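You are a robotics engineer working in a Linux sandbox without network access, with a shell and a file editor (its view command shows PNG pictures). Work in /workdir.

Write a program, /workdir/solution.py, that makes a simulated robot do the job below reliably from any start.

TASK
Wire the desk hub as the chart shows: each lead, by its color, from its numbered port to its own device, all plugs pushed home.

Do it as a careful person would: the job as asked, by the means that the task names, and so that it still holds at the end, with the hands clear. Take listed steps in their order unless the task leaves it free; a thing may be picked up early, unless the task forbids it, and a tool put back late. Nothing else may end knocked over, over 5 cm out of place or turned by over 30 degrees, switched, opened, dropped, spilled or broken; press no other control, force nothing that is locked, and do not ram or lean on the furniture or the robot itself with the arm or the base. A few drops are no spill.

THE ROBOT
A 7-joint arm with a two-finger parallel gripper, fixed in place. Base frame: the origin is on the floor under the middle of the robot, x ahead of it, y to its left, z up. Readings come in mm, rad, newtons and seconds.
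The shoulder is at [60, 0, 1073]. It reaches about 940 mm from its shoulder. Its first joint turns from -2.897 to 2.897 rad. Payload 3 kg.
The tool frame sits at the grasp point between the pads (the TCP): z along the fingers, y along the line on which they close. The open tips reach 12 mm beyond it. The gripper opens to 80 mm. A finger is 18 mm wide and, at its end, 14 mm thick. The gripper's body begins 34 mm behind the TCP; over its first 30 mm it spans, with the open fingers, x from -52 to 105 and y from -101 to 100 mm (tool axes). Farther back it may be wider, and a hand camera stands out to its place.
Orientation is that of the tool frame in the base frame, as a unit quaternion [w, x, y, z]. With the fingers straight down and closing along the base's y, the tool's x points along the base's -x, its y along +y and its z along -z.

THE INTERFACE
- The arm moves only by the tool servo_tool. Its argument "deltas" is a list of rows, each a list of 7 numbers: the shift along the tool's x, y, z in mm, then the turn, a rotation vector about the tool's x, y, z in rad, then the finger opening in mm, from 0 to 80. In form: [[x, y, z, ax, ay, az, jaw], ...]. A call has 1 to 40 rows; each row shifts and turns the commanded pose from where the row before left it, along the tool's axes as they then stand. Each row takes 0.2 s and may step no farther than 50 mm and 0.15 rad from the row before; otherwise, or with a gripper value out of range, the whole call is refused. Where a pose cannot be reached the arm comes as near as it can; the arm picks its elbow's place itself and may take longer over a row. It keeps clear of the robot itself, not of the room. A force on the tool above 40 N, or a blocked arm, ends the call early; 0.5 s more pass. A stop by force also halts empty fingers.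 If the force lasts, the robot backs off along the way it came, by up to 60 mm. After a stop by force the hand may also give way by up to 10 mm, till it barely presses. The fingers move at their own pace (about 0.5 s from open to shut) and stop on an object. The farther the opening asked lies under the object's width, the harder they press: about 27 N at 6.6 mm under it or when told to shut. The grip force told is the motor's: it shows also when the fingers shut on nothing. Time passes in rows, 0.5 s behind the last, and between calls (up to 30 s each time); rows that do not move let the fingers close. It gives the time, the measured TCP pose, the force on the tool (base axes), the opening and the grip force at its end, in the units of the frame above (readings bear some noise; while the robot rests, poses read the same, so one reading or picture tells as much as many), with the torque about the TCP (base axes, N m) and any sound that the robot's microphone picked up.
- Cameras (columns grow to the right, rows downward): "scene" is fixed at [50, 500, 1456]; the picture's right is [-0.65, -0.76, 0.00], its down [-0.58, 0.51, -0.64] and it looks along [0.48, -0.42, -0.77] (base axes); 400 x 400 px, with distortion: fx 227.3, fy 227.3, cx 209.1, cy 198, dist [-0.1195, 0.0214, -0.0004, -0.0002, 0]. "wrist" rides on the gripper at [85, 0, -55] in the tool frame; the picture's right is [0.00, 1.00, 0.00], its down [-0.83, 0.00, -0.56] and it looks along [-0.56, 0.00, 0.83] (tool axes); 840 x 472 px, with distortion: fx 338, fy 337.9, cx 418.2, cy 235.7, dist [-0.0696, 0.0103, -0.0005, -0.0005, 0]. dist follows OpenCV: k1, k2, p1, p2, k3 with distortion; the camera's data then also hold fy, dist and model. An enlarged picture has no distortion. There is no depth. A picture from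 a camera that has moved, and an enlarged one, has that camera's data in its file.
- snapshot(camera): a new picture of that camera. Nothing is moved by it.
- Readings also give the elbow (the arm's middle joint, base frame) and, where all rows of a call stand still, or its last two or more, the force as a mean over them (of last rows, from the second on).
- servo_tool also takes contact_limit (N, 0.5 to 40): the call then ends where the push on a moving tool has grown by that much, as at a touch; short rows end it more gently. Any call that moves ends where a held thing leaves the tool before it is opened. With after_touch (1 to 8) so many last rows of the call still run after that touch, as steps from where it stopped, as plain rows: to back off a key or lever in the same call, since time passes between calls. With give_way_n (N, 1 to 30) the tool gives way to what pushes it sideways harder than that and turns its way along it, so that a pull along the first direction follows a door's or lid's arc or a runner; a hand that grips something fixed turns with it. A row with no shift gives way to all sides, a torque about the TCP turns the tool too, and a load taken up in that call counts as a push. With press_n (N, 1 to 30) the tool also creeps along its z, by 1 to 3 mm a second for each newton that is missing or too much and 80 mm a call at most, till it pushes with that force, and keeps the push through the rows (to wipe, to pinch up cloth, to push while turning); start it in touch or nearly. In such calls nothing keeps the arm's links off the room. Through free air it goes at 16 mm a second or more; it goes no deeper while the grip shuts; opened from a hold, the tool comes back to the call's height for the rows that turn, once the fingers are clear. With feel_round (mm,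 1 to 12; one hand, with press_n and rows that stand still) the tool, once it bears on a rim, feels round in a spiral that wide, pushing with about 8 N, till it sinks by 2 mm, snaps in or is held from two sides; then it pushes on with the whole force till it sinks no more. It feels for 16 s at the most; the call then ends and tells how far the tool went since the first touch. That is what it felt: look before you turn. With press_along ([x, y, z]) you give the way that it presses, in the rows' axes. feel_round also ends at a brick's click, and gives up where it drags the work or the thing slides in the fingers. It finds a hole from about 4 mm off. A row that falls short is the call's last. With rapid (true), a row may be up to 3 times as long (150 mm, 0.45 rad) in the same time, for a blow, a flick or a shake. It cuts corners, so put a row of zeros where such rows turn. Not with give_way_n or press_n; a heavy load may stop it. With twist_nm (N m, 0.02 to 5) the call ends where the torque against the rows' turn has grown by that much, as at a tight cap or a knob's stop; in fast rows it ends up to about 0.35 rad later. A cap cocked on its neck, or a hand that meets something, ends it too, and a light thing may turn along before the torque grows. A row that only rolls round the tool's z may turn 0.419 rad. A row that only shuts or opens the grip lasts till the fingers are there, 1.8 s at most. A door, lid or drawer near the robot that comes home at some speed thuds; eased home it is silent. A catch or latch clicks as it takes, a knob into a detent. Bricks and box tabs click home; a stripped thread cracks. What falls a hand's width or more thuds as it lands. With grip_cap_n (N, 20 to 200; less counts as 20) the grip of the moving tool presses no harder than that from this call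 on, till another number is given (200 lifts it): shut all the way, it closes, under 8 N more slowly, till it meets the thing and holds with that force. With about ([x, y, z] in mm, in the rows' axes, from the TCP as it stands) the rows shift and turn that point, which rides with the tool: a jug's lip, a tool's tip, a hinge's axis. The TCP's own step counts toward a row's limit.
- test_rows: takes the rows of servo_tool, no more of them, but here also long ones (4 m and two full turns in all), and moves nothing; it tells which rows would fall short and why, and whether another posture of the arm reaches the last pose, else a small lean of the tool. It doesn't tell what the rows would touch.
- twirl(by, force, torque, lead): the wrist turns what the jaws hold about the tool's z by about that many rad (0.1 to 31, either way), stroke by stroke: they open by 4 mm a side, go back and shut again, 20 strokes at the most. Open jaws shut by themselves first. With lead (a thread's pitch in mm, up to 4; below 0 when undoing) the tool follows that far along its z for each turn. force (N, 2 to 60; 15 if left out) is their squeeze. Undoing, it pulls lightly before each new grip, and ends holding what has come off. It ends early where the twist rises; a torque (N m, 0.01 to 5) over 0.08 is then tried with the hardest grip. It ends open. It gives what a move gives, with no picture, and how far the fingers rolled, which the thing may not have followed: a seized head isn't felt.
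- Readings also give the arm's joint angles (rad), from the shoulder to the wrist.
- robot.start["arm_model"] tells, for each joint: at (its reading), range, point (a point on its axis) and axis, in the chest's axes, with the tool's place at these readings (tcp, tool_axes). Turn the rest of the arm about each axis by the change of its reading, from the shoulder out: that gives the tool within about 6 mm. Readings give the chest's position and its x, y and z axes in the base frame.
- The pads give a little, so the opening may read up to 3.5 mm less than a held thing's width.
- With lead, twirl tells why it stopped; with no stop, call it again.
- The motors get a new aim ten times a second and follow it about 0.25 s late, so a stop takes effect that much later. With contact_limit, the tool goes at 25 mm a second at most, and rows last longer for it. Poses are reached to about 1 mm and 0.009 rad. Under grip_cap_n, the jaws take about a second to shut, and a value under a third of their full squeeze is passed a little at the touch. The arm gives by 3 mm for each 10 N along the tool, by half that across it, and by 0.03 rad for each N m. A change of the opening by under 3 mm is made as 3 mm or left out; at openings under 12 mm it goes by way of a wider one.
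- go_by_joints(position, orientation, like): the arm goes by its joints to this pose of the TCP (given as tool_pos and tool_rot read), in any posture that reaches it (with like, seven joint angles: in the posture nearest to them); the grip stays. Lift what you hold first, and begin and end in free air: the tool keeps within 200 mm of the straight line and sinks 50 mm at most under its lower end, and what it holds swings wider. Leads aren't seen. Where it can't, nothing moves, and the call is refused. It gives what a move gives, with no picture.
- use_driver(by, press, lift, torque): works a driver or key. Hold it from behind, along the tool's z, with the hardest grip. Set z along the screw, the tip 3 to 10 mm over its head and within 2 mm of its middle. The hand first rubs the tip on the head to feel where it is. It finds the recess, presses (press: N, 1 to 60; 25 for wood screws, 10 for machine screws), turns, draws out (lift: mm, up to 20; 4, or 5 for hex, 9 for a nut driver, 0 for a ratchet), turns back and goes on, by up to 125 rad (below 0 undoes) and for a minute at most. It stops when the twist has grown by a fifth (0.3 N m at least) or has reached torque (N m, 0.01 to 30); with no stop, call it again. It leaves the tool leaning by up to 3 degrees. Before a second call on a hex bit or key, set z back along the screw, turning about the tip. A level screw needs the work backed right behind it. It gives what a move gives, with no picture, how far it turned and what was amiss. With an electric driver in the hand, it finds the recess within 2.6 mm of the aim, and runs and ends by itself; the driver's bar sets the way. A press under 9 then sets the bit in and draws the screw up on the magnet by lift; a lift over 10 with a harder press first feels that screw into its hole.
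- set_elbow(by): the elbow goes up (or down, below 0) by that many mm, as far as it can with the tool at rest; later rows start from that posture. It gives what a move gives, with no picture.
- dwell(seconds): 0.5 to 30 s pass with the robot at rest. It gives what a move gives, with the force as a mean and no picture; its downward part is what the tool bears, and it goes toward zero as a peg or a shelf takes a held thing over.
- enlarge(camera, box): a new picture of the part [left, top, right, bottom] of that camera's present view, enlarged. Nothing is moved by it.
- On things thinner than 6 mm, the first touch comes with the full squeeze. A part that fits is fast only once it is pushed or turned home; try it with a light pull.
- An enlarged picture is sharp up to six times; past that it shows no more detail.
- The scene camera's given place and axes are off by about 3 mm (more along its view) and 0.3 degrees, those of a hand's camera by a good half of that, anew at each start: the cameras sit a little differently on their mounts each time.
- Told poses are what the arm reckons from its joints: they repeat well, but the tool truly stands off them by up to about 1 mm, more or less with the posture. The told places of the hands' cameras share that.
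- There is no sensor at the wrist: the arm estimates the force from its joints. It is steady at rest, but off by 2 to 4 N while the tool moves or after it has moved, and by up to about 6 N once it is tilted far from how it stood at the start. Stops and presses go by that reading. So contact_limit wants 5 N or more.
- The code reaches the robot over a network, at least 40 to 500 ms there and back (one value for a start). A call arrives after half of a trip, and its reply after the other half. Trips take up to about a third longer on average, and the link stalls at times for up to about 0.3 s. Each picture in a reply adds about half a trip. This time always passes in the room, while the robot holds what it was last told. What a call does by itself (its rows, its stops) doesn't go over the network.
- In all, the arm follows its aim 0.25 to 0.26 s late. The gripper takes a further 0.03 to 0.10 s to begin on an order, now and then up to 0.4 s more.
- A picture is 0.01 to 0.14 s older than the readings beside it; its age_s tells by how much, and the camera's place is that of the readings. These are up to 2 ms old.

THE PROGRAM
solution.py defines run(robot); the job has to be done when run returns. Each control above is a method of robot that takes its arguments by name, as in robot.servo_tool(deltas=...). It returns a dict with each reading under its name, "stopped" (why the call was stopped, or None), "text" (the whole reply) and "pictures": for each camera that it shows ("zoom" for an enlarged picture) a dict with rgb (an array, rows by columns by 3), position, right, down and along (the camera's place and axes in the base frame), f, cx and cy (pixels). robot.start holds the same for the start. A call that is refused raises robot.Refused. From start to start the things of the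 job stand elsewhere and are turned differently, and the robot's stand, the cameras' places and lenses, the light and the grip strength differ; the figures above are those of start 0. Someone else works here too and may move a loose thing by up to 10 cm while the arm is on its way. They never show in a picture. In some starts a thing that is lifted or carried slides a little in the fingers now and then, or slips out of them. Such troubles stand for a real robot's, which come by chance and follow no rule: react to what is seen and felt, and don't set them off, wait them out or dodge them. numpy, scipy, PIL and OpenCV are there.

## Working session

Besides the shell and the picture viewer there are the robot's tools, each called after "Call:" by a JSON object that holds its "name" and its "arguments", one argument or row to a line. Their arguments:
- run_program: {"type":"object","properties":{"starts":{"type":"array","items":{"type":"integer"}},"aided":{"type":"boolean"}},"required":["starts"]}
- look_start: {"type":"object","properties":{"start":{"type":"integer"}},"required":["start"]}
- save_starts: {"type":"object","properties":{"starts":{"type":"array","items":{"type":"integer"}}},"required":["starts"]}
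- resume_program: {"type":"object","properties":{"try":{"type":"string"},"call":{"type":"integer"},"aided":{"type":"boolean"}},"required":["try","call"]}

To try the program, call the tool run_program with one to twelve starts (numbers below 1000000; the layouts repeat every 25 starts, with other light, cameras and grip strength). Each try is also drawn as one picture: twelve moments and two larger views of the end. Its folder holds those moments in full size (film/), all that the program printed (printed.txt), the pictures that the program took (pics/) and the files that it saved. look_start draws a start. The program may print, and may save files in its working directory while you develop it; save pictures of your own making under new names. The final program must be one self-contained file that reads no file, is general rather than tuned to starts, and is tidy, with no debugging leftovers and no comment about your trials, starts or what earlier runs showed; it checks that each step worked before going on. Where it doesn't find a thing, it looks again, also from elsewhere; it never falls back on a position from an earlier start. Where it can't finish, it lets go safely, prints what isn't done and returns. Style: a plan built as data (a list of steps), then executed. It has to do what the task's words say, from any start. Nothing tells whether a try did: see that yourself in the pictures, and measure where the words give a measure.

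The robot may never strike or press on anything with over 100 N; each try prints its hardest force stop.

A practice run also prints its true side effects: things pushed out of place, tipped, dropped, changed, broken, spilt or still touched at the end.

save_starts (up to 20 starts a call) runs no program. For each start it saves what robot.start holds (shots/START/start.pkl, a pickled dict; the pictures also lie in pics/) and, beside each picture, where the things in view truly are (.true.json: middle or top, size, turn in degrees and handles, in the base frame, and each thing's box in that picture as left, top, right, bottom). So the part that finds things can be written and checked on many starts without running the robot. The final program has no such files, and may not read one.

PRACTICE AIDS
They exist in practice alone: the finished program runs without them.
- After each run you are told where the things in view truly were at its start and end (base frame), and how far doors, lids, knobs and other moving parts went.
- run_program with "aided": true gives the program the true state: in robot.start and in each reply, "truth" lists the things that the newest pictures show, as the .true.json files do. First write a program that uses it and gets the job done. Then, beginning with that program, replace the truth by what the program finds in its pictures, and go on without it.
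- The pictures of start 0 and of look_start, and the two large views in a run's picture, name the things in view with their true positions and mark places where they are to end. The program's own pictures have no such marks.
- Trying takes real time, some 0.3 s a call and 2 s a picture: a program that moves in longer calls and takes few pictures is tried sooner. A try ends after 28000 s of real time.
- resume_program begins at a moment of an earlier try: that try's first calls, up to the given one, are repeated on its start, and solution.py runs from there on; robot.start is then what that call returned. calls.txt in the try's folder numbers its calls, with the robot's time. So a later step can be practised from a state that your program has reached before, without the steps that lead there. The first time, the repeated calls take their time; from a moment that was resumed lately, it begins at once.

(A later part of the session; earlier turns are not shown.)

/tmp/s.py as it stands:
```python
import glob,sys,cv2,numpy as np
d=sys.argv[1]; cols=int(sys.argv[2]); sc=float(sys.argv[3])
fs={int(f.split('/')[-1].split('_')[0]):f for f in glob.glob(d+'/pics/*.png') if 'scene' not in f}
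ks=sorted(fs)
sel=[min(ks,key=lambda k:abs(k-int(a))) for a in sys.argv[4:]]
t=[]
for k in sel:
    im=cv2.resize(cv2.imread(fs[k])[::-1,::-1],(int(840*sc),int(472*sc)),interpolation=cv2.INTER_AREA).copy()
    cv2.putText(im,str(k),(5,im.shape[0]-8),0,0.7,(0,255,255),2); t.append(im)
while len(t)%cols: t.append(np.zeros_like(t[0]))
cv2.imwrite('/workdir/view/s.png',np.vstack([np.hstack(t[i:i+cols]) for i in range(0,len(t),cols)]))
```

View /workdir/view/s.png

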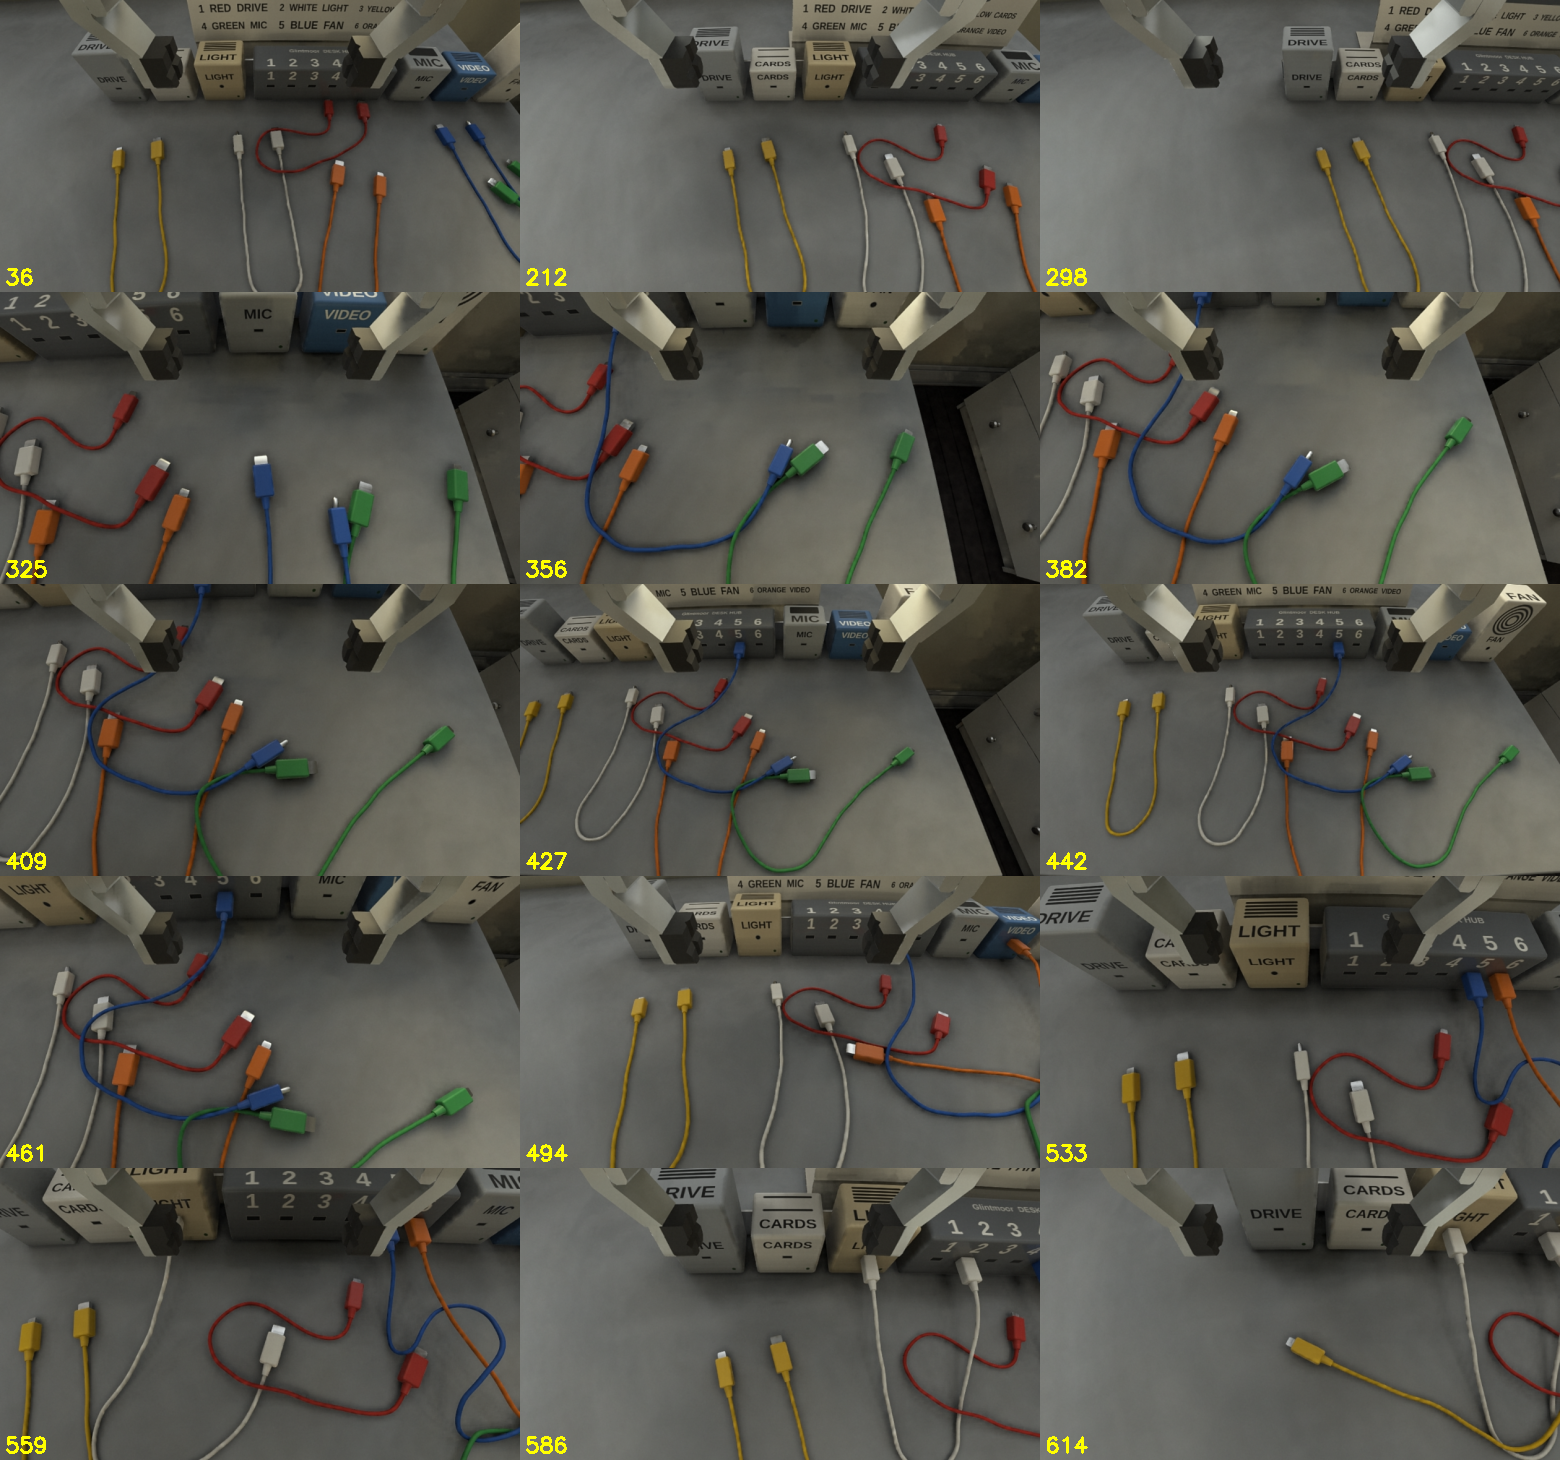

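```bash
cd /workdir && python3 /tmp/s.py runs/043_start316 3 0.62 668 676 701 703 705 711 716 740 742 744 768 770 772 779 785
```

```text
(no output)
```

View /workdir/view/s.png

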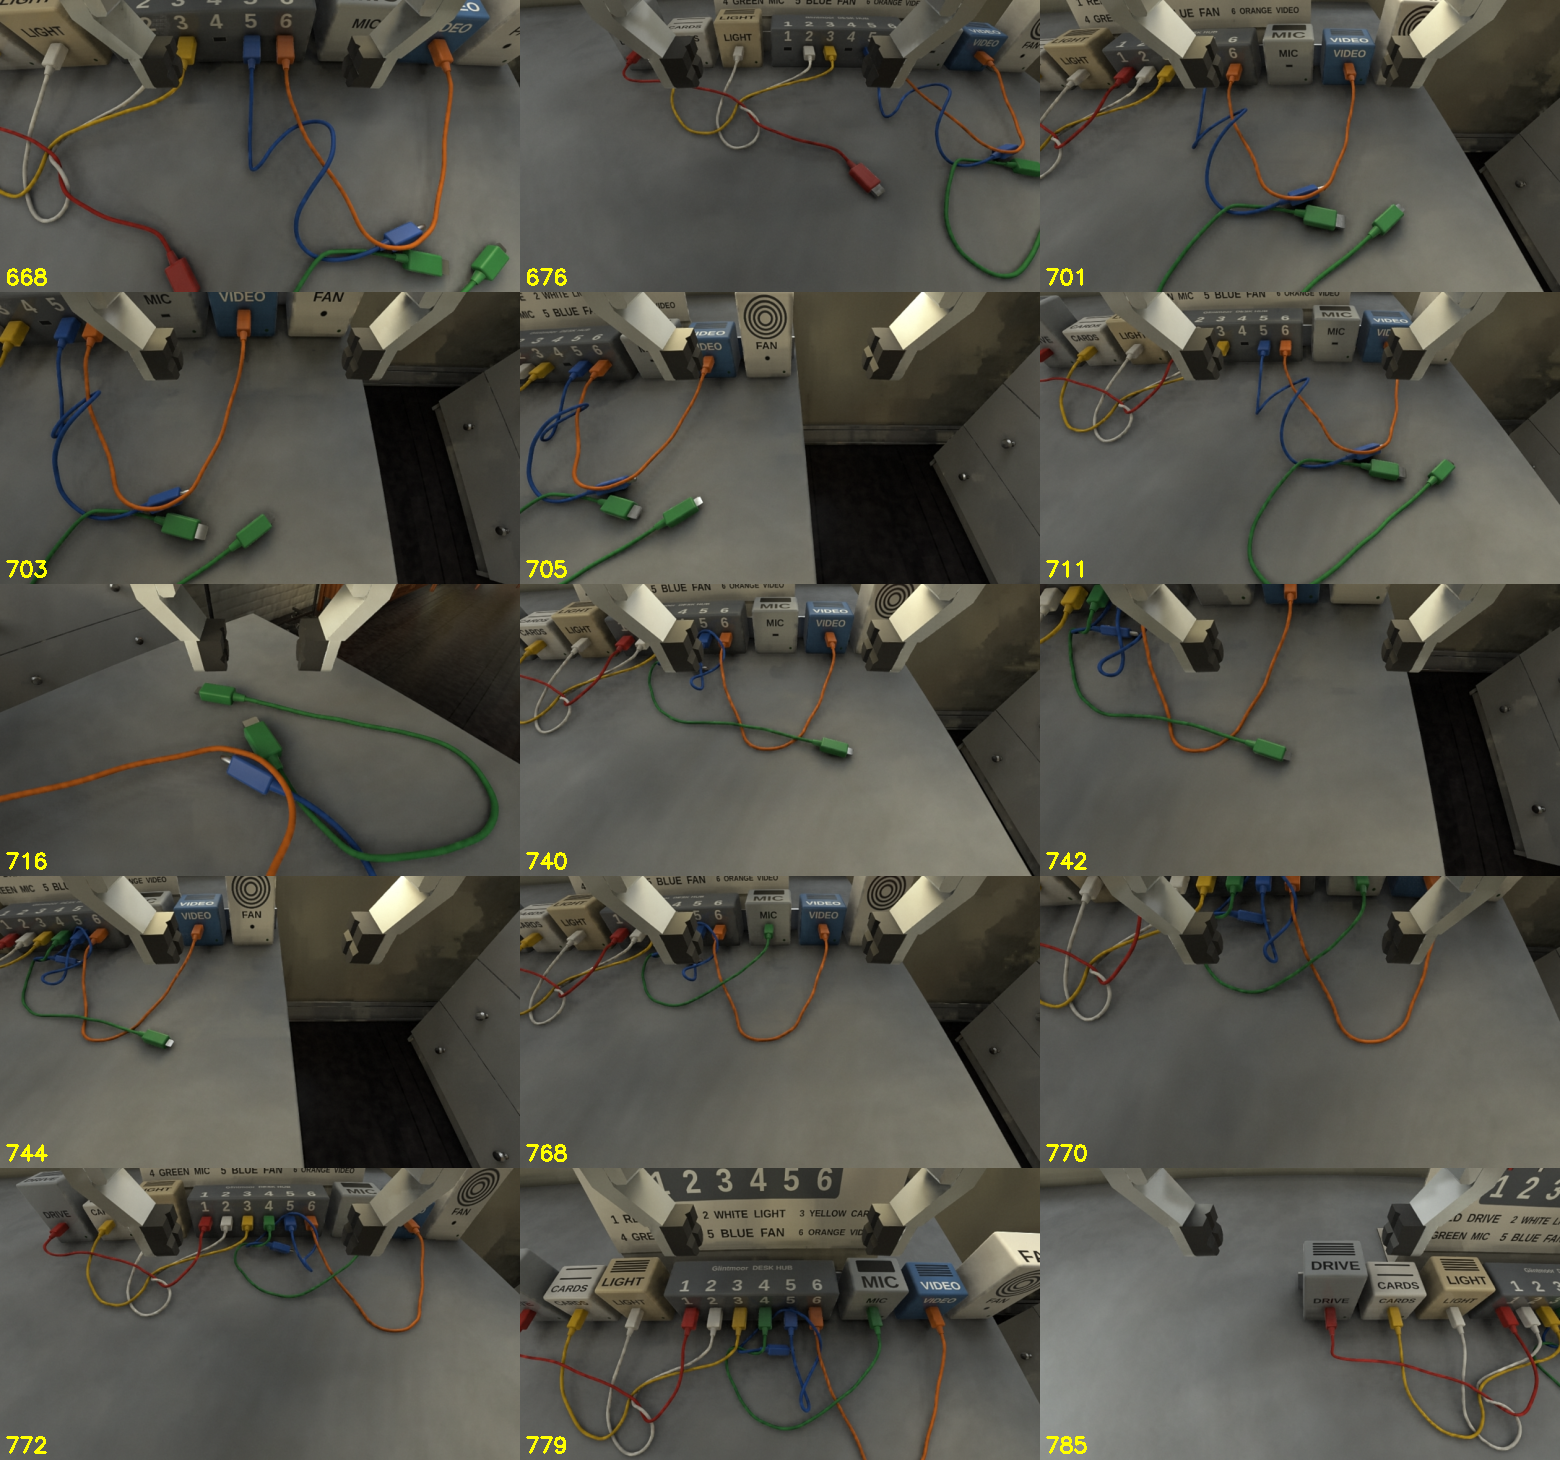

